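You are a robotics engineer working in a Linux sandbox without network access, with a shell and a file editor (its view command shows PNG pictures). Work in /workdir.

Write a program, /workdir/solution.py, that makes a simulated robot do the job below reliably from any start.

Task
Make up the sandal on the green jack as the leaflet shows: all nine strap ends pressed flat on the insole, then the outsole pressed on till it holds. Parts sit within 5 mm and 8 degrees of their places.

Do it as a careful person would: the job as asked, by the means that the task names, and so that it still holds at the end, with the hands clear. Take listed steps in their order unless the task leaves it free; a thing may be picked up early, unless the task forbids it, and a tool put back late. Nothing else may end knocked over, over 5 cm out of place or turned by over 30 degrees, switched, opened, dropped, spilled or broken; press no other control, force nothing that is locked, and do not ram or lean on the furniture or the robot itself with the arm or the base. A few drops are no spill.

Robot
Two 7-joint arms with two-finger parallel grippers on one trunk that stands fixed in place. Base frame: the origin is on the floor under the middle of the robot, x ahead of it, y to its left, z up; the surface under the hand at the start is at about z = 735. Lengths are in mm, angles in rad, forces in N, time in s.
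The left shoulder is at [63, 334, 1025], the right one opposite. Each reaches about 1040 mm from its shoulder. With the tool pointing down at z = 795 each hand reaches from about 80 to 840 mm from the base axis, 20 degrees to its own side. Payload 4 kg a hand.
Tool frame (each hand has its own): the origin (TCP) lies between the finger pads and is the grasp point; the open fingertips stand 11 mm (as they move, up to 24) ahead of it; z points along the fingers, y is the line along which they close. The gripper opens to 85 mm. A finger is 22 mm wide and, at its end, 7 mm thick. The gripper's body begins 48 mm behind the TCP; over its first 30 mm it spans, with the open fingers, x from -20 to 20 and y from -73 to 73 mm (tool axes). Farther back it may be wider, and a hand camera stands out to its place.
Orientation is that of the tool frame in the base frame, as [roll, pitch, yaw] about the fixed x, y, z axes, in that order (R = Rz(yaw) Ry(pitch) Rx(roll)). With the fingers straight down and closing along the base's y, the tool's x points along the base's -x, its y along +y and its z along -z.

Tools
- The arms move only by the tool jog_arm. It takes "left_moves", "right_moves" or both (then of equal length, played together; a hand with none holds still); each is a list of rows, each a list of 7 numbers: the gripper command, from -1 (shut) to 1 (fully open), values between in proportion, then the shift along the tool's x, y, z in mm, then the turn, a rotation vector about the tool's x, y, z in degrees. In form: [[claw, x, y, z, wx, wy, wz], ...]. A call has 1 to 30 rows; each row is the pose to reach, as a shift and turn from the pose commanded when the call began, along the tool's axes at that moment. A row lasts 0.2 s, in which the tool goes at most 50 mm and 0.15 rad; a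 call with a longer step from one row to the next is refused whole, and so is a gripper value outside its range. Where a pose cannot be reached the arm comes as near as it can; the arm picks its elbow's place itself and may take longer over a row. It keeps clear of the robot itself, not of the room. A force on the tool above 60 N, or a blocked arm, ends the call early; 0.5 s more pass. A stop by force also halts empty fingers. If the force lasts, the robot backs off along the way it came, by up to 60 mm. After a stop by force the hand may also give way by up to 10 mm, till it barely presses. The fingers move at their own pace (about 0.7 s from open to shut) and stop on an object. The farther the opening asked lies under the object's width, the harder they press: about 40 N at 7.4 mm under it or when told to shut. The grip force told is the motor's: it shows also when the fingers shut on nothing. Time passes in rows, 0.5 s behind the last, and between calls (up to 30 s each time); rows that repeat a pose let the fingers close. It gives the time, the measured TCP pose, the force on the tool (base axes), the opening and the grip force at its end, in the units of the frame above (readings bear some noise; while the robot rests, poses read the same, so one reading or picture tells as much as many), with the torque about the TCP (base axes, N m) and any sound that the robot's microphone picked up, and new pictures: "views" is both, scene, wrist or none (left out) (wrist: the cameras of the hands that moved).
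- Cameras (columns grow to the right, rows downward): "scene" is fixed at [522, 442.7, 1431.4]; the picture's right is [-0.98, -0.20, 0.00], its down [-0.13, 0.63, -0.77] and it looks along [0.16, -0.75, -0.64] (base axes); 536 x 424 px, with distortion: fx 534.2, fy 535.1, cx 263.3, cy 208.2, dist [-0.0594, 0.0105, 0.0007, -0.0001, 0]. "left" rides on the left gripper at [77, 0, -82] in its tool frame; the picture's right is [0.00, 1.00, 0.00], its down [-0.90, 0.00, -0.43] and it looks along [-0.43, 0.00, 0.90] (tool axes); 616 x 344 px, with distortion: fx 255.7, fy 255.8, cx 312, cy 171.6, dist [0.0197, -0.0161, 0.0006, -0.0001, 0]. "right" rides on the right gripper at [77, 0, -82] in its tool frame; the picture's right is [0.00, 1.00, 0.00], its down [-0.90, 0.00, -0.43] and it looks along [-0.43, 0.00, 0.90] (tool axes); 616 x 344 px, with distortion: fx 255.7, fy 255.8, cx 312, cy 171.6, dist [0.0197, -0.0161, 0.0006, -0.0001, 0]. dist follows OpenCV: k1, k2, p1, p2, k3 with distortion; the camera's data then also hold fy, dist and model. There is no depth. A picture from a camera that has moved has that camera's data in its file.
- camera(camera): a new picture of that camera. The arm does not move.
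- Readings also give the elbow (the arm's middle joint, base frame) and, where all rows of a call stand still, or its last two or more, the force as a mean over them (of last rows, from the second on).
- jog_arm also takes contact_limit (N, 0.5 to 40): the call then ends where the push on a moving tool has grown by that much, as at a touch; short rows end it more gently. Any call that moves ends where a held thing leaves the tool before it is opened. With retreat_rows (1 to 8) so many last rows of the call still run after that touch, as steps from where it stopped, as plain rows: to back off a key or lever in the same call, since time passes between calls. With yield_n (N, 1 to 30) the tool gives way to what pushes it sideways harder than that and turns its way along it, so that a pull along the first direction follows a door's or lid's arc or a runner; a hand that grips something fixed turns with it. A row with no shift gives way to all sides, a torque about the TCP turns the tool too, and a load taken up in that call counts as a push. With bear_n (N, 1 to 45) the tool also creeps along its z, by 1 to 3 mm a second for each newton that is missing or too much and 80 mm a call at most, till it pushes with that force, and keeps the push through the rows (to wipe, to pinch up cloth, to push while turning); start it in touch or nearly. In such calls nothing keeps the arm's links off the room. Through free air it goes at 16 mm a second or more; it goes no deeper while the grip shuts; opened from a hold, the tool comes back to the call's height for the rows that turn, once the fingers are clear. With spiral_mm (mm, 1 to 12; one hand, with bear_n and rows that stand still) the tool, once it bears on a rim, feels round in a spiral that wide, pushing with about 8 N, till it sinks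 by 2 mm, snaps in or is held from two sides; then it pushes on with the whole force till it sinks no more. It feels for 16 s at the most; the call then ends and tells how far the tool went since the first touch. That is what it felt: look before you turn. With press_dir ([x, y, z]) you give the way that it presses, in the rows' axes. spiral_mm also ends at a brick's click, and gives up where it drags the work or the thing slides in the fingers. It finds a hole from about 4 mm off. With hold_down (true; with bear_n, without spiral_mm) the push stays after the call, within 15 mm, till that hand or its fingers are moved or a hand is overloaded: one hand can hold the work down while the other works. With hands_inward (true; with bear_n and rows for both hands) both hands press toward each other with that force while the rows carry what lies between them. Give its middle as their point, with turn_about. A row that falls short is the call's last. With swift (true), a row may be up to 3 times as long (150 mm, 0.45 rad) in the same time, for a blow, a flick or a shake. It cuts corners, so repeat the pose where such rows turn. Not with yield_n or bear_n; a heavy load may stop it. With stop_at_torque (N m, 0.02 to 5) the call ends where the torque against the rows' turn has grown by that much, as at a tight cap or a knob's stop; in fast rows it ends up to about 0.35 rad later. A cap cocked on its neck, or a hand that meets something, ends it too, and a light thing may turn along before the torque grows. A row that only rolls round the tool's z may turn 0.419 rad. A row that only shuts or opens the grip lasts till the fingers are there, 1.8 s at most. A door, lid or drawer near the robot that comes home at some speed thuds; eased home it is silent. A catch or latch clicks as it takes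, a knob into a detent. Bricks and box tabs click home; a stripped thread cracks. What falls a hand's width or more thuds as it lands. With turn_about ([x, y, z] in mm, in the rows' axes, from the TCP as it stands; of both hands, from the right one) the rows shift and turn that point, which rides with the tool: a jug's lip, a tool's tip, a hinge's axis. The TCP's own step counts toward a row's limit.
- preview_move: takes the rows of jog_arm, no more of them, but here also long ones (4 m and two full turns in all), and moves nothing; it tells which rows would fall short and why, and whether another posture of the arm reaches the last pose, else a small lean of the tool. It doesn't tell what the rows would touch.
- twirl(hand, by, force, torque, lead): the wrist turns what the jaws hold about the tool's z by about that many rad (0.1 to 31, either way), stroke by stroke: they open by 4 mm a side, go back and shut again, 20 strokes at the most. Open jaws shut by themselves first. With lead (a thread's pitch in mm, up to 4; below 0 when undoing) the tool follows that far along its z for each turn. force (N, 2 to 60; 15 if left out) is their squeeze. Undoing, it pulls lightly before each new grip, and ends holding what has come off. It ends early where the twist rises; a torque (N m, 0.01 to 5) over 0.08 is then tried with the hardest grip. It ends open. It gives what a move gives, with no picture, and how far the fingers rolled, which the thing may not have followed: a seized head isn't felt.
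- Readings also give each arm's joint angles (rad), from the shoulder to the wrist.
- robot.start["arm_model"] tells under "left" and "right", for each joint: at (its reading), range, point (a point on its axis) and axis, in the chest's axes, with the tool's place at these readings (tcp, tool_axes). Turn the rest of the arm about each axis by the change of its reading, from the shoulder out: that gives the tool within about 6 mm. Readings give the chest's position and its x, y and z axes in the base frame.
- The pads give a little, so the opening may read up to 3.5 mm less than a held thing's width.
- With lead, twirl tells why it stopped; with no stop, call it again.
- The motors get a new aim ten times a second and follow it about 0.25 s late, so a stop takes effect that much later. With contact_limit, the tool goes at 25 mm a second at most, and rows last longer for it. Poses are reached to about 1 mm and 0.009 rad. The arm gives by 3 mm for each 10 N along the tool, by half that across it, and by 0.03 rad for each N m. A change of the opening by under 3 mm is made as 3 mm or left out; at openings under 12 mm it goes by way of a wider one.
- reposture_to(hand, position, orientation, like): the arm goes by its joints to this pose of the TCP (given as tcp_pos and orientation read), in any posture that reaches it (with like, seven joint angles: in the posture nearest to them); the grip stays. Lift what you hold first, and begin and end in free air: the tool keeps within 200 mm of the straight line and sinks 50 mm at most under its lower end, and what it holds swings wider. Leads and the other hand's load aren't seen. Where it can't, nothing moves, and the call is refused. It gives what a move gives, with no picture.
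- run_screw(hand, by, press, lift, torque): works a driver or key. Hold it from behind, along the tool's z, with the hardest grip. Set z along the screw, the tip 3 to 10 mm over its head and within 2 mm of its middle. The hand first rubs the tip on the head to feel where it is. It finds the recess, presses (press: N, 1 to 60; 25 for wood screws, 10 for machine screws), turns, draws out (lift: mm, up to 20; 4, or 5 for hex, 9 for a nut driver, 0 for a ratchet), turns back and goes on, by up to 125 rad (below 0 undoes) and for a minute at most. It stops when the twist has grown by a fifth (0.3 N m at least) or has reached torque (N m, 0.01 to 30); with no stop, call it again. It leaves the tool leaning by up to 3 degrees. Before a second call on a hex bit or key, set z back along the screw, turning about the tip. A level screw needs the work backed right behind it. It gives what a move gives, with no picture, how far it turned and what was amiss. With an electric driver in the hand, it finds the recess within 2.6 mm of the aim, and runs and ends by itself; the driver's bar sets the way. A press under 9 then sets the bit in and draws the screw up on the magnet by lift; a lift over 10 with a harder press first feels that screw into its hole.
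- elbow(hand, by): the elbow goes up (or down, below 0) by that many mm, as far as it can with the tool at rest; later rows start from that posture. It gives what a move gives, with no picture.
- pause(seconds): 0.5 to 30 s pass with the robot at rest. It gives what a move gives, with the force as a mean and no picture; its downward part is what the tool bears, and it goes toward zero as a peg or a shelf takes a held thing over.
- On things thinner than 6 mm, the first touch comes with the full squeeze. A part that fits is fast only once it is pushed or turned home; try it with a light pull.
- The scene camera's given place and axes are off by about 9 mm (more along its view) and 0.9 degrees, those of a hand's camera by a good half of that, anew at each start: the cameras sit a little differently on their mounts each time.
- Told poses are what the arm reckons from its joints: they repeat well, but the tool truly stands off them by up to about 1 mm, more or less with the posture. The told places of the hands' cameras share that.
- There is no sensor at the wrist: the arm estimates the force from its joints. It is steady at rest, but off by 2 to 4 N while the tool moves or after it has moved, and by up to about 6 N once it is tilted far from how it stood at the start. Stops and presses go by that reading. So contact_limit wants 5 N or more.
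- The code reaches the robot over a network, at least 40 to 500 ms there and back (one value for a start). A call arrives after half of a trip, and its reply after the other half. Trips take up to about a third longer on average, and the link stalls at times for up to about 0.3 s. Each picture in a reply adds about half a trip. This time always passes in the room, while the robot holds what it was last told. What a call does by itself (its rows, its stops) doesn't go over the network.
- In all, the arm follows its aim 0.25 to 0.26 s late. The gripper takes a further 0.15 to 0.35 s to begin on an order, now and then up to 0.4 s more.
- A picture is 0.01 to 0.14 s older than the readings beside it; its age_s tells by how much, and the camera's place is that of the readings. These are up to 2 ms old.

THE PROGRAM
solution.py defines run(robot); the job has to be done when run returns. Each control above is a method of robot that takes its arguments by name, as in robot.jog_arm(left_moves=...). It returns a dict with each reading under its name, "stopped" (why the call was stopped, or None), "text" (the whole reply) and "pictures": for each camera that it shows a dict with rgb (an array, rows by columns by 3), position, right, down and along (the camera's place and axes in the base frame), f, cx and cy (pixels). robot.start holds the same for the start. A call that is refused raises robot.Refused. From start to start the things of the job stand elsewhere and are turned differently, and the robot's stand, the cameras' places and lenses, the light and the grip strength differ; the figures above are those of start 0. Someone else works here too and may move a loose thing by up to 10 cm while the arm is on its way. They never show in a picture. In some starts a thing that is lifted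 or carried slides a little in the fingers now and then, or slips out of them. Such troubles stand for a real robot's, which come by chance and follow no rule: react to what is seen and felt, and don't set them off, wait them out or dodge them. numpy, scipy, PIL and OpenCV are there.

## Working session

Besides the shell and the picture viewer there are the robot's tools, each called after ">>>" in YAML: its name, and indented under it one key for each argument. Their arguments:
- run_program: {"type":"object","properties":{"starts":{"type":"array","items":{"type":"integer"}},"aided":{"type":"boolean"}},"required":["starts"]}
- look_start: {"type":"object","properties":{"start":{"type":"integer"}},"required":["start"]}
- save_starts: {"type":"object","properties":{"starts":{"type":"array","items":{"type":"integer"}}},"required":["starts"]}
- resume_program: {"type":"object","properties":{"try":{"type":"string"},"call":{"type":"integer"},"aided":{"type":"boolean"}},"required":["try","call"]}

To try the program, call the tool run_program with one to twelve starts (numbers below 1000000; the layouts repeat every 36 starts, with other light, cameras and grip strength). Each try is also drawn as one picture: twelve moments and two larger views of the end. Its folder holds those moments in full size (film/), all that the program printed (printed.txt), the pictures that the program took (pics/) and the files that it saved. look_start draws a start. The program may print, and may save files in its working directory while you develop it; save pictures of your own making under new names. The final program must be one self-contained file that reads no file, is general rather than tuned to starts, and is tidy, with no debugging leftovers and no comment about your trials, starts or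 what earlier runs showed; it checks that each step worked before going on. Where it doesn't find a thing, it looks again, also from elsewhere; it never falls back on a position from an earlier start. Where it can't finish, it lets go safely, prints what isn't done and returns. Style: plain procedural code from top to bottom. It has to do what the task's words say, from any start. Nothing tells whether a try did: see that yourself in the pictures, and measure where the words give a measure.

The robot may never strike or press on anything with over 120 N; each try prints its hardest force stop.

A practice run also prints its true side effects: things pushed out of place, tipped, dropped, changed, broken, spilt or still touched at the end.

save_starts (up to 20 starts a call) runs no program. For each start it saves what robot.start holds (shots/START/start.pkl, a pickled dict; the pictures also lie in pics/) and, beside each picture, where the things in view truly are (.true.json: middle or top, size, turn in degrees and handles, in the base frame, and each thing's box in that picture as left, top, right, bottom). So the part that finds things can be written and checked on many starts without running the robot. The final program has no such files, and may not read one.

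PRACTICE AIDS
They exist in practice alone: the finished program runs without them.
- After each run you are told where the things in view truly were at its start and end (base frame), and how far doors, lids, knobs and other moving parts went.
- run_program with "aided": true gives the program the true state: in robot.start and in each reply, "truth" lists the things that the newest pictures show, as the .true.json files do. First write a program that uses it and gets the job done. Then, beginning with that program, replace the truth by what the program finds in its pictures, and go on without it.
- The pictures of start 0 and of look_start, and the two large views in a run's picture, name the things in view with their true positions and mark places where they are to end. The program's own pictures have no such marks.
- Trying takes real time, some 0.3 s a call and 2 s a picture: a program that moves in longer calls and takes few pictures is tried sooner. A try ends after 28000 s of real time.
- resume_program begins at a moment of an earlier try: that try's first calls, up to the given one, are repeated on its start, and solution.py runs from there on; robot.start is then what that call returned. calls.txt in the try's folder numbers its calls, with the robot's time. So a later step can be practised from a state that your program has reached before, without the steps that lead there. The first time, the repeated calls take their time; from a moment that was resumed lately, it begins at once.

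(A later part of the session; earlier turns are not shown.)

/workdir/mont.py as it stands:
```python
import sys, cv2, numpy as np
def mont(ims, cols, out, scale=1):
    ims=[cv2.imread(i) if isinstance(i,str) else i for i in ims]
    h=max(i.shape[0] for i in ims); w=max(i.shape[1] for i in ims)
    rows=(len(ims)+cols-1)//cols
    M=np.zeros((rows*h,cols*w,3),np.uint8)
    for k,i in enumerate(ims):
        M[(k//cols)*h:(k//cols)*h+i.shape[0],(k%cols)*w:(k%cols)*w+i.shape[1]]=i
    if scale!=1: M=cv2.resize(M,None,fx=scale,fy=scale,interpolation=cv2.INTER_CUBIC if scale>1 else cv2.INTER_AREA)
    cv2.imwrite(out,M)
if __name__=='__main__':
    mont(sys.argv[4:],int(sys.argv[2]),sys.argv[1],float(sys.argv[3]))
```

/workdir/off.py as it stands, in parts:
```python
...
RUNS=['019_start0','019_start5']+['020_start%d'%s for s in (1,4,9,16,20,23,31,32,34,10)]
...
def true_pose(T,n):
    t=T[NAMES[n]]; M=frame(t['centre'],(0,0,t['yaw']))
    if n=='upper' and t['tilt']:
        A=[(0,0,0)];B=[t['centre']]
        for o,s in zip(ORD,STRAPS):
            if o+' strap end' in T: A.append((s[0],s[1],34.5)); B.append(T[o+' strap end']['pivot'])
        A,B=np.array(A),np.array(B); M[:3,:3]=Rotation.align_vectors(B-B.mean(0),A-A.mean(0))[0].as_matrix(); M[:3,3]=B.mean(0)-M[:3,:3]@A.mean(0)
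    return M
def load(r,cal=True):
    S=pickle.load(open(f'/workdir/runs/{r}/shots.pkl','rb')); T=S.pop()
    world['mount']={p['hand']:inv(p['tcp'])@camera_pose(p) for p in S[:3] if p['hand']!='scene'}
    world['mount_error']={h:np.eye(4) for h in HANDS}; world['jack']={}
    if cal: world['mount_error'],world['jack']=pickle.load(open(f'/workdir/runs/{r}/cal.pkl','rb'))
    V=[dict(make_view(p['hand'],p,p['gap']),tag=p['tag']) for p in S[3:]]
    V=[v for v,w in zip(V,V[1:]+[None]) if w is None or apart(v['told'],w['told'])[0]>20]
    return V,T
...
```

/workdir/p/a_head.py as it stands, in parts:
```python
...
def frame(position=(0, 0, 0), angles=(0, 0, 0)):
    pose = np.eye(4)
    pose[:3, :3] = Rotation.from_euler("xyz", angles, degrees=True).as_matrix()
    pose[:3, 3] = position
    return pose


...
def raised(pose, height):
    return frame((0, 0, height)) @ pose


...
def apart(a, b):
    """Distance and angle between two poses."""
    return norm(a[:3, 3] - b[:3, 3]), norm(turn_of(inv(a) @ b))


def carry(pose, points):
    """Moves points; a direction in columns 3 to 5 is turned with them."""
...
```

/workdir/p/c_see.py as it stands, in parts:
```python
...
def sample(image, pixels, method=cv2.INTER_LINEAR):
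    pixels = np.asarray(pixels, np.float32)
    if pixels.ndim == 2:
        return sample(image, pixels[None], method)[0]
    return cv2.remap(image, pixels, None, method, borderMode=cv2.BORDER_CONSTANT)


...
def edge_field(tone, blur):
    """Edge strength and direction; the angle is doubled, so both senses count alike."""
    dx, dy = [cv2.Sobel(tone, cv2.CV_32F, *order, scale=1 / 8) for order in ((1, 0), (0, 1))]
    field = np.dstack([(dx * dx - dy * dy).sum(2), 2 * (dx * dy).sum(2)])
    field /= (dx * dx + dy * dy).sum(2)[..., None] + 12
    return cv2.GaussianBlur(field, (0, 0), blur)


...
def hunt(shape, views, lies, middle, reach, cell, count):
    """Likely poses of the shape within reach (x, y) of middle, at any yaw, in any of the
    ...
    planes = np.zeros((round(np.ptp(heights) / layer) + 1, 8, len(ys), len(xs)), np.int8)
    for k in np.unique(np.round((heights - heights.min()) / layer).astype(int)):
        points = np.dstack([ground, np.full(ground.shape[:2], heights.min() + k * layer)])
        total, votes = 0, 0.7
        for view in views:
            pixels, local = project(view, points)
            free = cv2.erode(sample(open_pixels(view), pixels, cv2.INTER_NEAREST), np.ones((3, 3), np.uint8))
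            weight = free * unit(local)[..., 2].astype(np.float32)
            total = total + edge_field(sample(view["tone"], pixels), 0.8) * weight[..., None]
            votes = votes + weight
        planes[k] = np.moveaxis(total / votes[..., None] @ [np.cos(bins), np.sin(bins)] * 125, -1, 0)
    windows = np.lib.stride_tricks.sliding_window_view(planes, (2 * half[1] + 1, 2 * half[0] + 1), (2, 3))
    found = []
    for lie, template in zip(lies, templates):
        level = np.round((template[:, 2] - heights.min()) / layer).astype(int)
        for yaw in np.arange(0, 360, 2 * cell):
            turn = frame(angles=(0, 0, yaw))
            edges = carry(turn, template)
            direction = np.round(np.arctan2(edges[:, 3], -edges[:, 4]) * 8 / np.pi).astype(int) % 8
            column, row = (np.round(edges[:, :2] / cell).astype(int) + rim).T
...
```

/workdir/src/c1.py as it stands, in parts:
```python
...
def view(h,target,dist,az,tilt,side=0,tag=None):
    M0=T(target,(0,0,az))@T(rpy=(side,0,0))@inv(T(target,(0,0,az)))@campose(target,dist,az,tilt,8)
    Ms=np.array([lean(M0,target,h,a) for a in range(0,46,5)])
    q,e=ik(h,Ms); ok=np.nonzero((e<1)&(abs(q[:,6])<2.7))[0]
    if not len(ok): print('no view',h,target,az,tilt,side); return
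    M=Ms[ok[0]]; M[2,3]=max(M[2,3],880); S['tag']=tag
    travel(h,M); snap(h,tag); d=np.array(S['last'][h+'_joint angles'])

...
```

View /workdir/v/a.png

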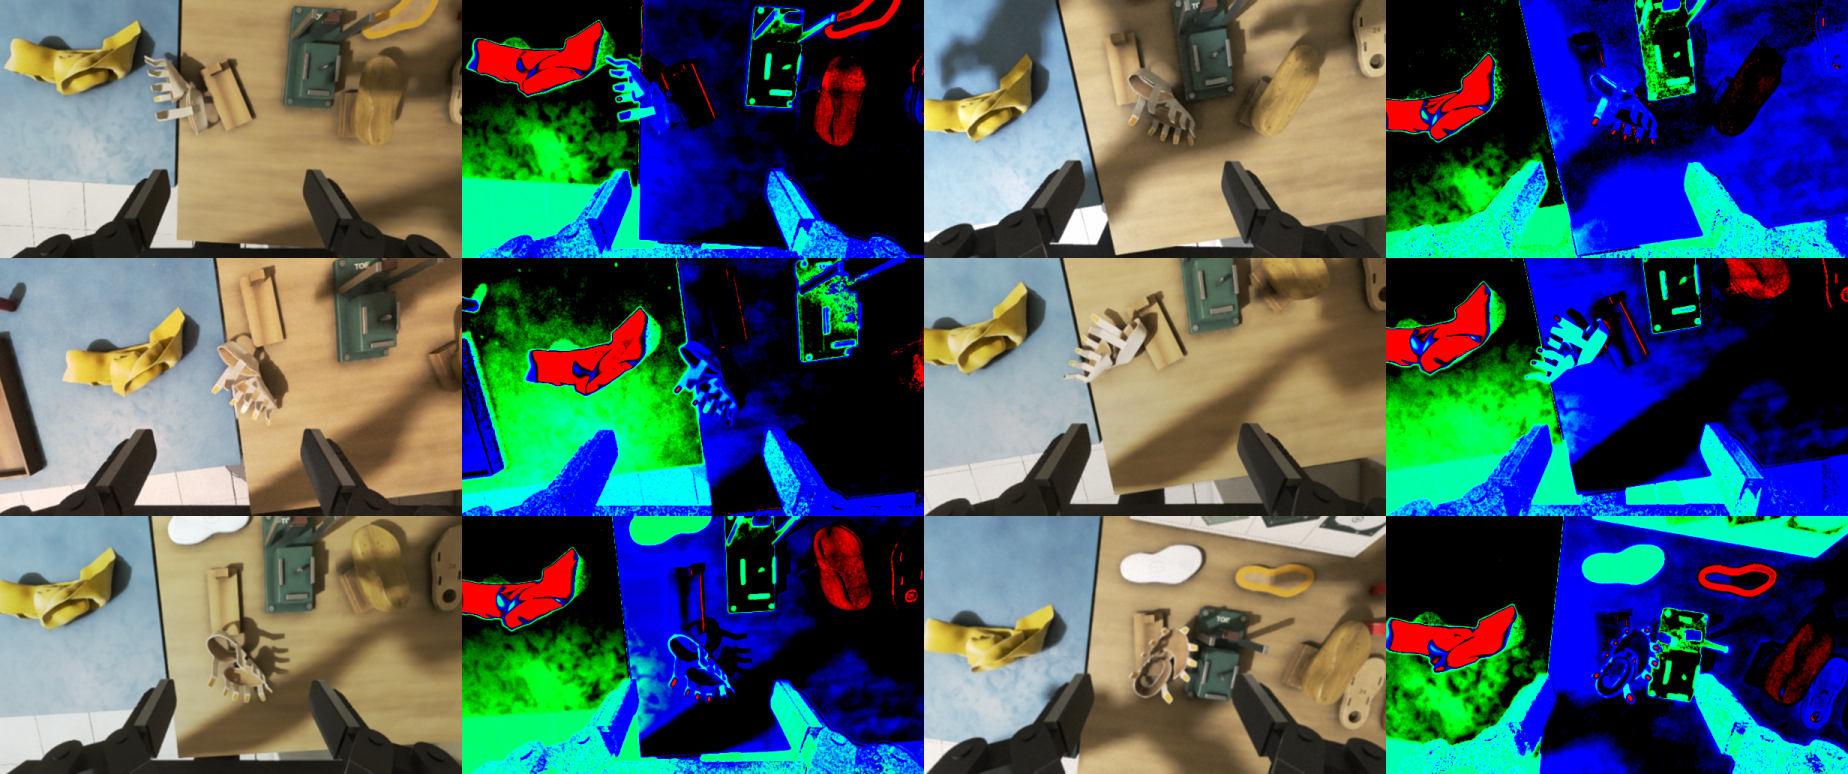

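```bash
cd /workdir && python - <<'E'
s=open('p/c_see.py').read()
s=s.replace("""            total = total + edge_field(sample(view["tone"], pixels), 0.8) * weight[..., None]
""","""            total = total + edge_field(sample(view["tone"], pixels), OPT['blur']) * weight[..., None]
""").replace("""        planes[k] = np.moveaxis(total / votes[..., None] @ [np.cos(bins), np.sin(bins)] * 125, -1, 0)
""","""        total = total / votes[..., None]
        total = total - OPT['hp'] * cv2.GaussianBlur(total, (0, 0), OPT['hs'])
        planes[k] = np.moveaxis(total @ [np.cos(bins), np.sin(bins)] * 100, -1, 0)
""")
open('p/c_see.py','w').write(s)
E
cat > t.py <<'E'
from off import *
import off
sh=world['shapes']['upper']
pts=np.vstack([sh['edges'][:,:3],sh['skin'][:,0,:3]])
def lie(r,p,z=2):
    M=frame(angles=(r,p,0)); return raised(M,TABLE+z-carry(M,pts)[:,2].min())
L=[lie(0,0,1),lie(0,0,13)]+[lie(r,p) for r,p in [(-66,4),(-45,15),(-24,28),(0,32),(0,16),(24,28),(45,22),(64,10)]]
D=[]
for r in RUNS:
    V,T=load(r); D.append((true_pose(T,'upper'),[v for v in V if v['tag']=='survey'],world['mount_error'],world['jack']))
for cell,blur,hp,hs in eval(sys.argv[1]):
    off.OPT=dict(blur=blur,hp=hp,hs=hs); R=[]; t=time.time()
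    for P,sv,world['mount_error'],world['jack'] in D:
        C=hunt(sh,sv,L,(620,-100),(260,330),cell,40)
        R.append(([k for k,c in enumerate(C) if apart(c,P)[0]<12 and apart(c,P)[1]<25]+[99])[0])
    print(cell,blur,hp,hs,R,round((time.time()-t)/12,1),flush=True)
E
export OMP_NUM_THREADS=1 OPENBLAS_NUM_THREADS=1; python t.py "[(3,.8,0,3),(3,.8,1,3),(3,.5,1,2),(2,.8,1,3)]" > a.txt & python t.py "[(3,.5,1,4),(3,.3,1,1.5),(2,1.1,1,4)]"; wait; cat a.txt
```

```text
3 0.5 1 4 [0, 0, 0, 0, 6, 1, 0, 0, 0, 0, 0, 0] 2.6
3 0.3 1 1.5 [0, 0, 0, 0, 0, 0, 0, 0, 0, 0, 0, 0] 2.4
2 1.1 1 4 [0, 0, 0, 0, 1, 0, 0, 0, 0, 0, 0, 0] 8.9
3 0.8 0 3 [1, 7, 2, 6, 99, 99, 0, 24, 0, 0, 2, 27] 2.6
3 0.8 1 3 [0, 0, 0, 0, 4, 1, 0, 0, 0, 0, 0, 0] 2.4
3 0.5 1 2 [0, 0, 0, 0, 0, 0, 0, 0, 0, 0, 0, 0] 2.5
2 0.8 1 3 [0, 0, 0, 0, 0, 0, 0, 0, 0, 0, 0, 0] 8.6
```

```bash
cd /workdir; ls; ls p src; wc -l p/* src/* off.py; cat p/a_head.py p/b_shapes.py
```

```text
a.txt
ba.py
calall.py
cam.py
e1.py
e2.py
e3.py
fit.py
jack.pkl
jack_cam.pkl
jack_tcp.pkl
kin.py
lib0.py
mcal.py
mjack.py
mlast.py
mlast2.py
mont.py
mupper.py
off.py
p
parts.pkl
parts2.pkl
pics
refit.py
runs
shots
solution.py
src
start0
straps.pkl
sv.py
t.py
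truth.py
tt.py
upper.pkl
v
p:
a_head.py
b_shapes.py
c_see.py

src:
arm.py
c1.py
x1.py
x2.py
xlib.py
   67 p/a_head.py
  198 p/b_shapes.py
  295 p/c_see.py
    1 src/arm.py
   38 src/c1.py
   21 src/x1.py
   21 src/x2.py
  105 src/xlib.py
   35 off.py
  781 total
"""Lasts a sandal on the jack: upper, last, insole, nine strap ends, outsole.

Parts are found by matching edge models in the hand cameras' pictures. Poses are 4 x 4
matrices in mm, angles are in degrees. A part's own frame lies at its middle, with x
toward the toe and z toward the sole.
"""
import cv2
import numpy as np
from numpy.linalg import inv, norm
from scipy.interpolate import CubicSpline, PchipInterpolator
from scipy.ndimage import distance_transform_edt
from scipy.spatial.transform import Rotation

TABLE = 735.0
HANDS = ("left", "right")
world = {}  # the robot, its last reading, and what has been seen so far


# ---------------------------------------------------------------------------- geometry

def frame(position=(0, 0, 0), angles=(0, 0, 0)):
    pose = np.eye(4)
    pose[:3, :3] = Rotation.from_euler("xyz", angles, degrees=True).as_matrix()
    pose[:3, 3] = position
    return pose


def twist(shift, turn):
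    pose = frame(shift)
    pose[:3, :3] = Rotation.from_rotvec(turn, degrees=True).as_matrix()
    return pose


def turn_of(pose):
    return Rotation.from_matrix(pose[..., :3, :3]).as_rotvec(degrees=True)


def pointing_down(position, yaw):
    return frame(position, (0, 180, yaw))


def raised(pose, height):
    return frame((0, 0, height)) @ pose


def backed(pose, distance):
    return pose @ frame((0, 0, -distance))


def apart(a, b):
    """Distance and angle between two poses."""
    return norm(a[:3, 3] - b[:3, 3]), norm(turn_of(inv(a) @ b))


def carry(pose, points):
    """Moves points; a direction in columns 3 to 5 is turned with them."""
    points = np.asarray(points, float)
    moved = points[..., :3] @ pose[:3, :3].T + pose[:3, 3]
    if points.shape[-1] == 3:
        return moved
    return np.concatenate([moved, points[..., 3:] @ pose[:3, :3].T], -1)


def unit(v):
    return v / (norm(v, axis=-1, keepdims=True) + 1e-9)


# ------------------------------------------------------------------------------ shapes
# A shape has edges (point and tangent), a skin (mesh lines with normals, for the outlines of
# round parts), a voxel grid of its material, and spots that show its colour.

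JACK_BOXES = [
    (-88.4, 88.4, -43.7, 43.7, 0, 14), (-71.8, 16.3, -28.5, 28.5, 14, 49.8),
    (-44.4, -2.9, -29, -23.2, 49.8, 56.7), (-44.4, -2.9, 23.2, 29, 49.8, 56.7),
    (-68.5, -61, -17.8, 17.8, 49.8, 56.7), (41.3, 54.7, -11.6, 11.6, 14, 73.1),
    (30.3, 41.9, -42.7, -36.3, 14, 105.4), (30.3, 41.9, 36.3, 42.7, 14, 105.4)]
JACK_BOLT = [80.2, 35.9, 17.7, 5.0]
FINGER_LINES = [
    [(-10.5, 42.6, -22), (-10.5, 42.6, 4)], [(-6, 42.5, 11.5), (6, 42.5, 11.5)],
    [(11, 44.2, -24), (11, 44.2, 8)], [(11, 49.3, -24), (11, 49.3, -8)],
    [(11, 45, -25.7), (11, 48.5, -25.7)], [(11, 43.5, 11.4), (11, 48, 11.4)]]

# An outline is its heel x, its toe x, and values of y round it from the toe on.
SOLE = [-71.3, 71.7, 7.2, 14.9, 20.7, 24.7, 27.3, 29.0, 29.3, 26.2, 20.6, 18.2, 20.2, 21.4, 19.9, 16.9, 12.6, 6.8,
        -0.3, -7.5, -13.2, -17.4, -20.5, -22.5, -23.2, -23.6, -25.8, -28.9, -29.6, -26.0, -19.9, -13.4, -7.1, -0.5]
LAST_LEVELS = [-31.5, -14, 0, 12, 24, 31.5]
LAST_CONE = [
    [-56.4, 3.8, -1.4, 6.4, 9.8, 11.6, 11.7, 11.3, 9.7, 5.6, -1.5, -8.3, -11.5, -12.8, -12.9, -12.6, -11.9, -8.9],
    [-63.7, 13.5, -0.1, 11.4, 16.2, 18.2, 18.8, 17.9, 14.5, 9.2, -0.4, -10.5, -16.4, -19.2, -20.0, -20.6, -18.3, -12.1],
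    [-69.2, 36.6, 0.9, 14.5, 20.9, 22.5, 21.9, 22.3, 19.3, 12.4, -0.2, -13.3, -20.5, -24.0, -25.0, -25.2, -21.8, -13.6],
    [-72.2, 65.7, 6.8, 19.9, 26.0, 26.9, 17.7, 17.6, 19.9, 12.3, -0.6, -13.1, -20.9, -22.9, -26.0, -29.3, -21.9, -7.8]]
LAST_INSETS = [-0.5, 2.2]
INSOLE_RIM = [0.3, 12.0]
OUTSOLE_LEVELS = [-7, -6.9, -3, 0, 3, 5.5, 6.9, 7]
OUTSOLE_INSETS = [10, 5, -1, -3.5, -3.9, -2.9, -1, 5]
OUTSOLE_CROSS = [-12.0, 0.0, 13.0]

CUP_LEVELS = [-33.9, -22.4, -11.0]
CUP_RINGS = [
    [[5.2, 1.3], [1.6, 10.5], [-10.3, 17.1], [-26.9, 18.6], [-44.0, 16.3], [-56.2, 11.2],
     [-60.1, 1.6], [-56.4, -7.6], [-44.4, -13.5], [-27.4, -14.4], [-10.3, -13.5], [1.6, -7.7]],
    [[14.8, 1.6], [9.6, 13.8], [-5.9, 21.7], [-26.5, 23.2], [-46.7, 20.1], [-60.9, 12.2],
     [-66.2, 1.1], [-61.0, -9.5], [-46.5, -17.2], [-26.6, -21.4], [-5.9, -19.0], [9.6, -11.0]],
    [[18.3, 1.2], [12.9, 17.5], [-3.8, 27.0], [-26.5, 26.4], [-48.3, 26.0], [-65.6, 15.8],
     [-70.5, 1.8], [-66.3, -12.2], [-50.4, -22.6], [-26.6, -26.0], [-2.6, -23.9], [12.6, -14.5]]]
VAMP_RIM = [[-1.7, -27.3], [20.5, -30.2], [40.6, -26.1], [55.1, -18.1], [70.5, -2.9], [72.4, 10.2],
            [69.3, 22.7], [51.0, 32.3], [31.2, 34.6], [17.4, 33.5], [-2.6, 25.4]]
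VAMP_REAR = [[3.0, -26.0, 3.8], [12.0, -20.5, 0.8], [25.0, -10.6, -2.9], [28.3, 2.0, -0.4],
             [24.9, 13.3, -1.9], [12.0, 23.1, -0.4], [2.2, 26.3, 4.1]]
VAMP_KEEL = [[45.3, 3.7, 1.3], [62.5, 8.5, 5.6]]
VAMP_TOP, FOLD_Z = 17.0, 34.5
# Straps in the leaflet's order: x and y of the fold, outward heading, width, end's length, foot z.
STRAPS = [(10.1, 33.9, 90, 12.3, 14.3, 14.5), (33, 34, 87, 12.3, 14.3, 14.5), (56.9, 30, 71, 12.3, 14.3, 14.5),
          (72.7, 9.7, 0, 12.3, 14.3, 14.5), (60, -13.6, -50, 12.3, 14.3, 14.5), (40, -26.5, -65, 12.3, 14.3, 14.5),
          (17.2, -30.6, -90, 12.3, 14.3, 14.5), (-26.2, -25.3, -90, 14.4, 17.7, -13), (-26.1, 28, 90, 14.4, 17.7, -13)]


def line(a, b, spacing=3.0):
    a, b = np.array(a, float), np.array(b, float)
    n = max(1, round(norm(b - a) / spacing))
    return np.c_[a + np.outer((np.arange(n) + 0.5) / n, b - a), np.tile(unit(b - a), (n, 1))]


def curve(points, closed=True):
    along = np.roll(points, -1, 0) - np.roll(points, 1, 0) if closed else np.gradient(points, axis=0)
    return np.c_[points, unit(along)]


def spline(knots, n, closed=False):
    knots = np.array(knots, float)
    if closed:
        loop = np.concatenate([knots, knots[:1]])
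        return CubicSpline(np.arange(len(loop)), loop, bc_type="periodic")(np.arange(n) * len(knots) / n)
    return CubicSpline(np.arange(len(knots)), knots)(np.linspace(0, len(knots) - 1, n))


def circle(x, y, z, radius, n):
    a = np.arange(n) * 2 * np.pi / n
    return curve(np.c_[x + radius * np.cos(a), y + radius * np.sin(a), np.full(n, z)])


def outline(numbers, z, n):
    heel, toe = numbers[:2]
    x = (heel + toe) / 2 + (toe - heel) / 2 * np.cos(np.arange(n) * 2 * np.pi / n)
    return np.c_[x, spline(numbers[2:], n, True), np.full(n, z)]


def inset(points, by, closed=True):
    return points + by * np.cross((0, 0, 1), curve(points, closed)[:, 3:])


def skin_of(net):
    normals = unit(np.cross(np.gradient(net, axis=1), np.gradient(net, axis=0)))
    return np.concatenate([net, normals], -1)


def mesh_lines(net):
    """Pairs of neighbouring points of a net, with their normals."""
    skin = skin_of(net)
    return np.concatenate([np.stack(pair, 2).reshape(-1, 2, 6)
                           for pair in ((skin[1:], skin[:-1]), (skin[::2, 1:], skin[::2, :-1]))])


def loft_fill(net):
    """Material inside a stack of outlines."""
    net = np.array([inset(ring, 0.8) for ring in net[1:-1]])
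    across = np.roll(net[:, ::-1], 1, 1)
    return np.concatenate([net + (across - net) * u for u in np.linspace(0, 0.5, 40)]).reshape(-1, 3)


def box_edges(x0, x1, y0, y1, z0, z1):
    corners = [(x0, y0), (x1, y0), (x1, y1), (x0, y1), (x0, y0)]
    edges = [line((*a, z), (*b, z), 5) for a, b in zip(corners, corners[1:]) for z in (z0, z1)]
    return np.vstack(edges + [line((*a, z0), (*a, z1), 6) for a in corners[:4]])


def box_fill(*box):
    steps = [np.arange(low + 0.7, high - 0.5, 0.9) for low, high in zip(box[::2], box[1::2])]
    return np.stack(np.meshgrid(*steps), -1).reshape(-1, 3)


def make_shape(edges, fill, skin=np.zeros((0, 2, 6)), colour=None, spots=None):
    corner = fill.min(0) - 2
    cells = np.round(fill - corner).astype(int)
    grid = np.zeros(cells.max(0) + 3, bool)
    grid[tuple(cells.T)] = True
    return dict(edges=np.vstack(edges), skin=skin, grid=grid, corner=corner, colour=colour, spots=spots)


def jack_shape():
    x, y, z, radius = JACK_BOLT
    bolts = [circle(a * x, b * y, z, radius, 10) for a in (-1, 1) for b in (-1, 1)]
    spots = np.array([(x, y, 50 if x < 16 else 14) for x in (-50, -40, -10, 5, 62, 70) for y in (-16, 0, 16)])
    return make_shape([box_edges(*box) for box in JACK_BOXES] + bolts,
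                      np.vstack([box_fill(*box) for box in JACK_BOXES]), colour="green", spots=spots)


def last_shape():
    def net(n, levels):
        rings = [outline(numbers, z, n) for numbers, z in zip(LAST_CONE, LAST_LEVELS)]
        rings += [inset(outline(SOLE, z, n), by) for by, z in zip(LAST_INSETS, LAST_LEVELS[4:])]
        return PchipInterpolator(LAST_LEVELS, rings)(np.linspace(LAST_LEVELS[0], LAST_LEVELS[-1], levels))

    coarse = net(120, 30)
    return make_shape([curve(coarse[-1]), curve(coarse[0])[::3]], loft_fill(net(300, 75)), mesh_lines(coarse),
                      "wood", inset(coarse[-1], 8)[::5])


def insole_shape():
    top = outline(SOLE, 2, 90)
    return make_shape([curve(inset(top, by)) for by in INSOLE_RIM],
                      loft_fill([outline(SOLE, z, 300) for z in range(-2, 3)]),
                      colour="yellow", spots=inset(top, 6.5)[::3])


def outsole_shape():
    def net(n, levels):
        return np.array([inset(outline(SOLE, z, n), np.interp(z, OUTSOLE_LEVELS, OUTSOLE_INSETS)) for z in levels])

    return make_shape([np.zeros((0, 6))], loft_fill(net(300, np.linspace(-7, 7, 17))),
                      mesh_lines(net(120, OUTSOLE_LEVELS)), "white", inset(outline(SOLE, 7, 30), 5))


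def strap_axes(strap):
    """Fold point, outward direction and crosswise direction of a strap."""
    x, y, heading = strap[:3]
    out = np.array([np.cos(np.radians(heading)), np.sin(np.radians(heading)), 0])
    return np.array([x, y, FOLD_Z]), out, np.cross((0, 0, 1), out)


def upper_shape(end_angle=125):
    def cup(n, levels):
        return spline([np.c_[spline(ring, n, True), np.full(n, z)] for ring, z in zip(CUP_RINGS, CUP_LEVELS)], levels)

    def vamp(n, m):
        sides = spline(rim, 2 * n - 1)
        right, left = sides[:n, None], sides[::-1][:n, None]
        keel = spline([rear[4], *VAMP_KEEL, rim[5]], n)[:, None]
        u, middle = np.linspace(0, np.pi, m)[:, None], (right + left) / 2
        net = middle + (right - left) / 2 * np.cos(u) + (keel - middle) * np.sin(u) ** 0.8
        return (net + (spline(rear, m) - net[0]) * np.linspace(1, 0, n)[:, None, None] ** 3)[:-1]

    rim = np.c_[VAMP_RIM, np.full(len(VAMP_RIM), VAMP_TOP)]
    rear = np.vstack([rim[0], VAMP_REAR, rim[-1]])
    low, high = cup(72, 2)
    edges = [curve(high), curve(inset(high, 1.6)), curve(low)[::2], curve(inset(low, 1.6))[::2],
             curve(spline(rim, 60), False), curve(inset(spline(rim, 60), 1.9, False), False),
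             curve(spline(rear, 30), False)]
    walls = np.vstack([*skin_of(cup(400, 50)), *skin_of(vamp(130, 200)[:, ::-1])])
    fill, spots = [walls[:, :3] - depth * walls[:, 3:] for depth in (0.7, 1.4)], []
    u, v = [a.reshape(-1, 1) for a in np.meshgrid(np.linspace(0, 1, 70), np.linspace(-0.9, 0.9, 22))]
    for strap in STRAPS:
        fold, out, across = strap_axes(strap)
        half, foot = across * strap[3] / 2, np.array([*fold[:2], strap[5]])
        end = strap[4] * np.array([*(-out[:2] * np.cos(np.radians(end_angle))), np.sin(np.radians(end_angle))])
        edges += [line(p - half * k, p + half * k, 4) for p, k in ((foot, 1), (fold, 1), (fold + end, 0.7))]
        for side in (-half, half):
            edges += [line(foot + side, fold + side, 3.5), line(fold + side, fold + end + 0.7 * side, 2.5)]
        for thick in (-0.4 * out, 0.4 * out):
            fill += [foot + (fold - foot) * u + v * half + thick, fold + end * u + v * half * (1 - 0.3 * u) + thick]
        spots += [(foot + fold) / 2, (foot + 4 * fold) / 5]
    skin = np.vstack([mesh_lines(cup(60, 10)), mesh_lines(vamp(20, 24)[:, ::-1])])
    return make_shape(edges, np.vstack(fill), skin, "pale", np.array(spots))
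```

```bash
cd /workdir; cat p/c_see.py
```

```text
# ------------------------------------------------------------------------------ seeing

def camera_pose(picture):
    pose = frame(picture["position"])
    axes = np.c_[picture["right"], picture["down"], picture["along"]]
    pose[:3, :3] = Rotation.from_matrix(axes).as_matrix()
    return pose


def make_view(hand, picture, gap):
    lens = np.array([[picture["f"], 0, picture["cx"]], [0, picture.get("fy", picture["f"]), picture["cy"]], [0, 0, 1]])
    size = picture["rgb"].shape[1::-1]
    maps = cv2.initUndistortRectifyMap(lens, np.array(picture.get("dist", np.zeros(5))), None, lens, size, cv2.CV_32FC1)
    tone = cv2.GaussianBlur(12 * np.sqrt(picture["rgb"].astype(np.float32) + 4), (0, 0), 0.6)
    tone = cv2.remap(tone, *maps, cv2.INTER_CUBIC, borderMode=cv2.BORDER_REPLICATE)
    told = camera_pose(picture)
    return dict(hand=hand, lens=lens, tone=tone, told=told, tool=told @ inv(world["mount"][hand]), gap=gap)


def eye_of(view):
    return view["told"] @ world["mount_error"][view["hand"]]


def project(view, points):
    """Pixels of points in the base frame, and the points in the camera's frame."""
    local = carry(inv(eye_of(view)), points)
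    depth = np.maximum(local[..., 2:], 1.0)
    return local[..., :2] / depth * view["lens"][[0, 1], [0, 1]] + view["lens"][:2, 2], local


def fingertip(gap):
    """How far the fingertips stand ahead of the TCP at an opening."""
    return np.interp(gap, [0, 14, 27, 42, 60, 72, 85], [24.0, 23.9, 23.2, 21.6, 18.6, 15.6, 11.4])


def finger_boxes(gap):
    """Each finger's pad, its back and its link, as boxes in the tool frame."""
    y, z = gap / 2, fingertip(gap)
    boxes = [(-11, 11, y, y + 7.5, z - 38, z), (-8, 8, y + 2, y + 12, z - 45, z - 4),
             (-14, 14, y + 1, y + 30, z - 70, z - 39)]
    return boxes + [(x0, x1, -y1, -y0, z0, z1) for x0, x1, y0, y1, z0, z1 in boxes]


def open_pixels(view):
    """The pixels that no finger covers."""
    key = world["mount_error"][view["hand"]].tobytes()
    if view.get("key") != key:
        free = np.zeros(view["tone"].shape[:2], np.uint8)
        free[3:-3, 3:-3] = 1
        for box in finger_boxes(view["gap"]):
            corners = np.stack(np.meshgrid(box[:2], box[2:4], box[4:]), -1).reshape(-1, 3)
            hull = cv2.convexHull(project(view, carry(view["tool"], corners))[0].astype(np.int32))
            cv2.fillConvexPoly(free, hull, 0)
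        margin = 3 if view["hand"] in world["jack"] else 16
        view.update(key=key, free=cv2.erode(free, np.ones((2 * margin + 1,) * 2, np.uint8)))
    return view["free"]


def sample(image, pixels, method=cv2.INTER_LINEAR):
    pixels = np.asarray(pixels, np.float32)
    if pixels.ndim == 2:
        return sample(image, pixels[None], method)[0]
    return cv2.remap(image, pixels, None, method, borderMode=cv2.BORDER_CONSTANT)


def in_sight(points, eye, things):
    """Which points the eye sees past the things, given as (shape, pose)."""
    seen, toward = np.ones(len(points), bool), unit(eye - points)
    steps = np.r_[np.arange(2.6, 90, 1.1), np.arange(90, 150, 2.0)].astype(np.float32)[:, None]
    for shape, pose in things:
        rays = carry(inv(pose), np.c_[points, toward][seen]).astype(np.float32)
        cells = (rays[:, None, :3] + (0.5 - shape["corner"]).astype(np.float32) + rays[:, None, 3:] * steps).astype(np.int32)
        index = np.ravel_multi_index(tuple(np.moveaxis(cells, -1, 0)), shape["grid"].shape, mode="clip")
        seen[seen] = ~shape["grid"].ravel()[index].any(1)
    return seen


def edges_seen(shape, pose, eye, others=()):
    """The shape's edges and outline as an eye sees them, in the shape's own frame."""
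    skin, local = shape["skin"], carry(inv(pose), eye)
    facing = (skin[..., 3:] * (local - skin[..., :3])).sum(2)
    turning = facing[:, 0] * facing[:, 1] < 0
    share = abs(facing[turning, ::-1]) / abs(facing[turning]).sum(1, keepdims=True)
    rim = (skin[turning] * share[..., None]).sum(1)
    edges = np.vstack([shape["edges"], np.c_[rim[:, :3], unit(np.cross(rim[:, 3:], local - rim[:, :3]))]])
    return edges[in_sight(carry(pose, edges[:, :3]), eye, [(shape, pose), *others])]


def edge_field(tone, blur):
    """Edge strength and direction; the angle is doubled, so both senses count alike."""
    dx, dy = [cv2.Sobel(tone, cv2.CV_32F, *order, scale=1 / 8) for order in ((1, 0), (0, 1))]
    field = np.dstack([(dx * dx - dy * dy).sum(2), 2 * (dx * dy).sum(2)])
    field /= (dx * dx + dy * dy).sum(2)[..., None] + 12
    return cv2.GaussianBlur(field, (0, 0), blur)


def edge_pixels(view, edges, masked=True):
    """Which edges show in the view, with their pixels and normals there."""
    pixels, local = project(view, edges[:, :3])
    along = project(view, edges[:, :3] + edges[:, 3:])[0] - pixels
    shown = (local[:, 2] > 30) & (norm(along, axis=1) * local[:, 2] > 0.25 * view["lens"][0, 0])
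    free = open_pixels(view) if masked else np.ones(view["tone"].shape[:2], np.uint8)
    if len(edges):
        shown &= sample(free, pixels, cv2.INTER_NEAREST) > 0
    return shown, pixels[shown], unit(along[shown, ::-1] * (1, -1))


def doubled(normals):
    return np.c_[normals[:, 0] ** 2 - normals[:, 1] ** 2, 2 * normals[:, 0] * normals[:, 1]]


def best_shift(view, pixels, normals, reach):
    """The shift of at most reach pixels that lays the edges best on the picture's."""
    steps = np.arange(-reach, reach + 0.1, 1.5)
    shifts = np.stack(np.meshgrid(steps, steps), -1).reshape(-1, 2)
    if "field" not in view:
        view["field"] = edge_field(view["tone"], 1.3)
    score = (sample(view["field"], pixels + shifts[:, None]) * doubled(normals)).sum((1, 2))
    return shifts[(score * (1 - 0.1 * norm(shifts, axis=1) / reach)).argmax()]


def nearest_edges(view, pixels, normals, reach):
    """For each pixel the offset along its normal to an edge of the picture, and a weight."""
    steps = np.arange(-reach - 1, reach + 1.01, 0.5)
    lines = pixels[:, None] + normals[:, None] * steps[:, None]
    sideways = normals[:, None, ::-1] * (1, -1)
    profile = sum(sample(view["tone"], lines + k * sideways, cv2.INTER_CUBIC) for k in (-1.2, 0, 1.2)) / 3
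    slope = norm(profile[:, 2:] - profile[:, :-2], axis=2)
    before, here, after, steps = slope[:, :-2], slope[:, 1:-1], slope[:, 2:], steps[2:-2]
    score = np.where((here >= before) & (here > after), np.minimum(here, 25), 0) * np.exp(-(steps / reach) ** 2)
    best = np.arange(len(pixels)), score.argmax(1)
    bend = np.minimum(before[best] - 2 * here[best] + after[best], -1e-6)
    weight = np.clip((here[best] - 1.5) / 8, 0, 1) * (score[best] > 0)
    return np.where(weight > 0, steps[best[1]] + 0.25 * (before[best] - after[best]) / bend, 0), weight


def edge_equations(view, edges, reach, shift=0, masked=True):
    """Offsets (pixels) from edges in the base frame to the picture's, their weights, and
    how each offset answers to a move of its point, in the base frame."""
    shown, pixels, normals = edge_pixels(view, edges, masked)
    if len(pixels) < 8:
        return np.zeros(len(edges), bool), np.zeros(0), np.zeros(0), np.zeros((0, 3))
    start = best_shift(view, pixels, normals, shift) if shift else np.zeros(2)
    offset, weight = nearest_edges(view, pixels + start, normals, reach)
    weight /= 1 + (offset / max(0.5, reach / 3)) ** 2
    local = project(view, edges[shown, :3])[1]
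    pull = normals * view["lens"][[0, 1], [0, 1]] / local[:, 2:]
    pull = np.c_[pull, -(pull * local[:, :2]).sum(1) / local[:, 2]]
    return shown, offset + normals @ start, weight, pull @ eye_of(view)[:3, :3].T


def twist_rows(points, pull, pose):
    """How the offsets answer to a small shift and turn of the points, along the axes of pose."""
    return np.c_[pull @ pose[:3, :3], np.radians(np.cross(points - pose[:3, 3], pull)) @ pose[:3, :3]]


FREE = (20, 20, 20, 20, 20, 20)
LEVEL = (20, 20, 0.01, 0.005, 0.005, 20)
COARSE = (6, 6, 4, 4, 3, 3, 2, 2, 1.5)
FINE = (3, 3, 2, 2, 1.5, 1.5)


def refine(shape, pose, views, slack=FREE, reaches=COARSE, others=(), shift=0):
    """Moves the pose till the shape's edges lie on the pictures' edges. slack tells how
    far it may go along and about its own axes."""
    stiffness, gone = np.diag(1 / np.square(slack)), np.zeros(6)
    for k, reach in enumerate(reaches):
        if k % 3 == 0:
            seen = [edges_seen(shape, pose, eye_of(view)[:3, 3], others) for view in views]
        left, right = stiffness.copy(), -stiffness @ gone
        for view, edges in zip(views, seen):
            edges = carry(pose, edges)
            shown, offset, weight, pull = edge_equations(view, edges, reach, shift if k == 0 else 0)
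            rows = twist_rows(edges[shown, :3], pull, pose)
            left += rows.T * weight @ rows
            right += rows.T * weight @ offset
        step = np.linalg.solve(left, right)
        gone += step
        pose = pose @ twist(step[:3], step[3:])
    return pose


def colour_share(colour, tone):
    """How well pixels suit a colour, from 0 to 1, whatever the light's strength."""
    red, green, blue = np.moveaxis(np.log(np.maximum(tone, 20)) * 2, -1, 0)
    warm, lemon = red - green, green - blue
    fits = {"green": np.minimum(0.02 - warm, lemon + 0.15) / 0.08,
            "yellow": np.minimum(lemon - 0.55, 0.5 - warm) / 0.15,
            "white": np.minimum(0.3 - abs(red - blue), 0.15 - abs(warm)) / 0.08,
            "pale": np.minimum(0.6 - abs(red - blue), warm + 0.08) / 0.15,
            "wood": np.minimum(lemon - 0.15, 0.55 - warm) / 0.1}
    return np.clip(fits[colour], 0, 1)


def agreement(shape, pose, views, others=()):
    """How well the pictures bear out the shape at this pose, from 0 to 1."""
    hits, colours = [], []
    for view in views:
        edges = carry(pose, edges_seen(shape, pose, eye_of(view)[:3, 3], others))
        _, pixels, normals = edge_pixels(view, edges)
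        if len(pixels) < 8:
            continue
        offset, weight = nearest_edges(view, pixels, normals, 2)
        if "sharp" not in view:
            view["sharp"] = edge_field(view["tone"], 0.6)
        aligned = (unit(sample(view["sharp"], pixels)) * doubled(normals)).sum(1)
        hits += list(np.minimum(3 * weight, 1) * np.exp(-(offset / 1.2) ** 2) * np.clip(aligned, 0, 1))
        if shape["colour"]:
            spots = project(view, carry(pose, shape["spots"]))[0]
            free = sample(open_pixels(view), spots, cv2.INTER_NEAREST) > 0
            colours += list(colour_share(shape["colour"], sample(view["tone"], spots))[free])
    tint = min(1.0, 0.2 + 1.6 * np.mean(colours)) if colours else 1.0
    return sum(hits) / (len(hits) + 20) * tint


def hunt(shape, views, lies, middle, reach, cell, count):
    """Likely poses of the shape within reach (x, y) of middle, at any yaw, in any of the
    lies (poses without x, y and yaw). The pictures are laid onto a stack of level planes,
    where the edges that all views agree on add up."""
    half = np.ceil(np.divide(reach, cell)).astype(int)
    rim, layer = int(100 / cell), 2 * cell
    xs, ys = [middle[k] + cell * np.arange(-half[k] - rim, half[k] + rim + 1) for k in (0, 1)]
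    ground = np.stack(np.meshgrid(xs, ys), -1)
    templates = []
    for lie in lies:
        edges = carry(lie, edges_seen(shape, lie, lie[:3, 3] + (0, 0, 400)))
        edges = edges[abs(edges[:, 5]) < 0.75]
        templates.append(edges[::1 + len(edges) // 220])
    heights = np.concatenate([edges[:, 2] for edges in templates])
    bins = np.arange(8) * np.pi / 4
    planes = np.zeros((round(np.ptp(heights) / layer) + 1, 8, len(ys), len(xs)), np.int8)
    for k in np.unique(np.round((heights - heights.min()) / layer).astype(int)):
        points = np.dstack([ground, np.full(ground.shape[:2], heights.min() + k * layer)])
        total, votes = 0, 0.7
        for view in views:
            pixels, local = project(view, points)
            free = cv2.erode(sample(open_pixels(view), pixels, cv2.INTER_NEAREST), np.ones((3, 3), np.uint8))
            weight = free * unit(local)[..., 2].astype(np.float32)
            total = total + edge_field(sample(view["tone"], pixels), OPT['blur']) * weight[..., None]
            votes = votes + weight
        total = total / votes[..., None]
        total = total - OPT['hp'] * cv2.GaussianBlur(total, (0, 0), OPT['hs'])
        planes[k] = np.moveaxis(total @ [np.cos(bins), np.sin(bins)] * 100, -1, 0)
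    windows = np.lib.stride_tricks.sliding_window_view(planes, (2 * half[1] + 1, 2 * half[0] + 1), (2, 3))
    found = []
    for lie, template in zip(lies, templates):
        level = np.round((template[:, 2] - heights.min()) / layer).astype(int)
        for yaw in np.arange(0, 360, 2 * cell):
            turn = frame(angles=(0, 0, yaw))
            edges = carry(turn, template)
            direction = np.round(np.arctan2(edges[:, 3], -edges[:, 4]) * 8 / np.pi).astype(int) % 8
            column, row = (np.round(edges[:, :2] / cell).astype(int) + rim).T
            score = windows[level, direction, row, column].sum(0, dtype=np.int16) / (len(edges) + 20)
            for _ in range(3):
                row, column = np.unravel_index(score.argmax(), score.shape)
                found.append((score[row, column], xs[column + rim], ys[row + rim], turn @ lie))
                score[max(0, row - 8):row + 9, max(0, column - 8):column + 9] = -1
    poses = []
    for _, x, y, pose in sorted(found, key=lambda hit: -hit[0])[:1500]:
        pose = frame((x, y, 0)) @ pose
        if not any(norm(pose[:3, 3] - other[:3, 3]) < 10 and apart(pose, other)[1] < 20 for other in poses):
            poses.append(pose)
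        if len(poses) == count:
            break
    return poses


def finger_edges(side):
    """Edges of one wide open finger in the tool frame."""
    return np.vstack([line(np.multiply(a, (1, side, 1)), np.multiply(b, (1, side, 1)), 1.5) for a, b in FINGER_LINES])


def calibrate(hand, jack, views, blended):
    """Fits the jack's pose and the way the hand's camera sits on its mount, from views of
    the jack and from a blend of many views, in which only the hand's own fingers are sharp."""
    shape, gone = world["shapes"]["jack"], np.zeros(12)
    world["mount_error"][hand] = np.eye(4)
    for reach, shift in [(4, 20), (4, 14), (4, 8), (3, 0), (3, 0), (2, 0), (2, 0), (1.5, 0), (1.5, 0)]:
        stiffness = np.diag(1 / np.square([*LEVEL, 3, 3, 6, *[0.02 if shift > 10 else 0.3] * 3]))
        left, right = stiffness.copy(), -stiffness @ gone
        sets = [(view, carry(jack, edges_seen(shape, jack, eye_of(view)[:3, 3])), True) for view in views]
        sets += [(blended, carry(blended["tool"], finger_edges(side)), False) for side in (-1, 1)]
        for view, edges, on_jack in sets:
            shown, offset, weight, pull = edge_equations(view, edges, reach, shift, on_jack)
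            points = edges[shown, :3]
            rows = np.c_[twist_rows(points, pull, jack) * on_jack, -twist_rows(points, pull, eye_of(view))]
            left += rows.T * weight @ rows
            right += rows.T * weight @ offset
        step = np.linalg.solve(left, right)
        gone += step
        jack = jack @ twist(step[:3], step[3:6])
        world["mount_error"][hand] = twist(gone[6:9], gone[9:])
    return jack
```

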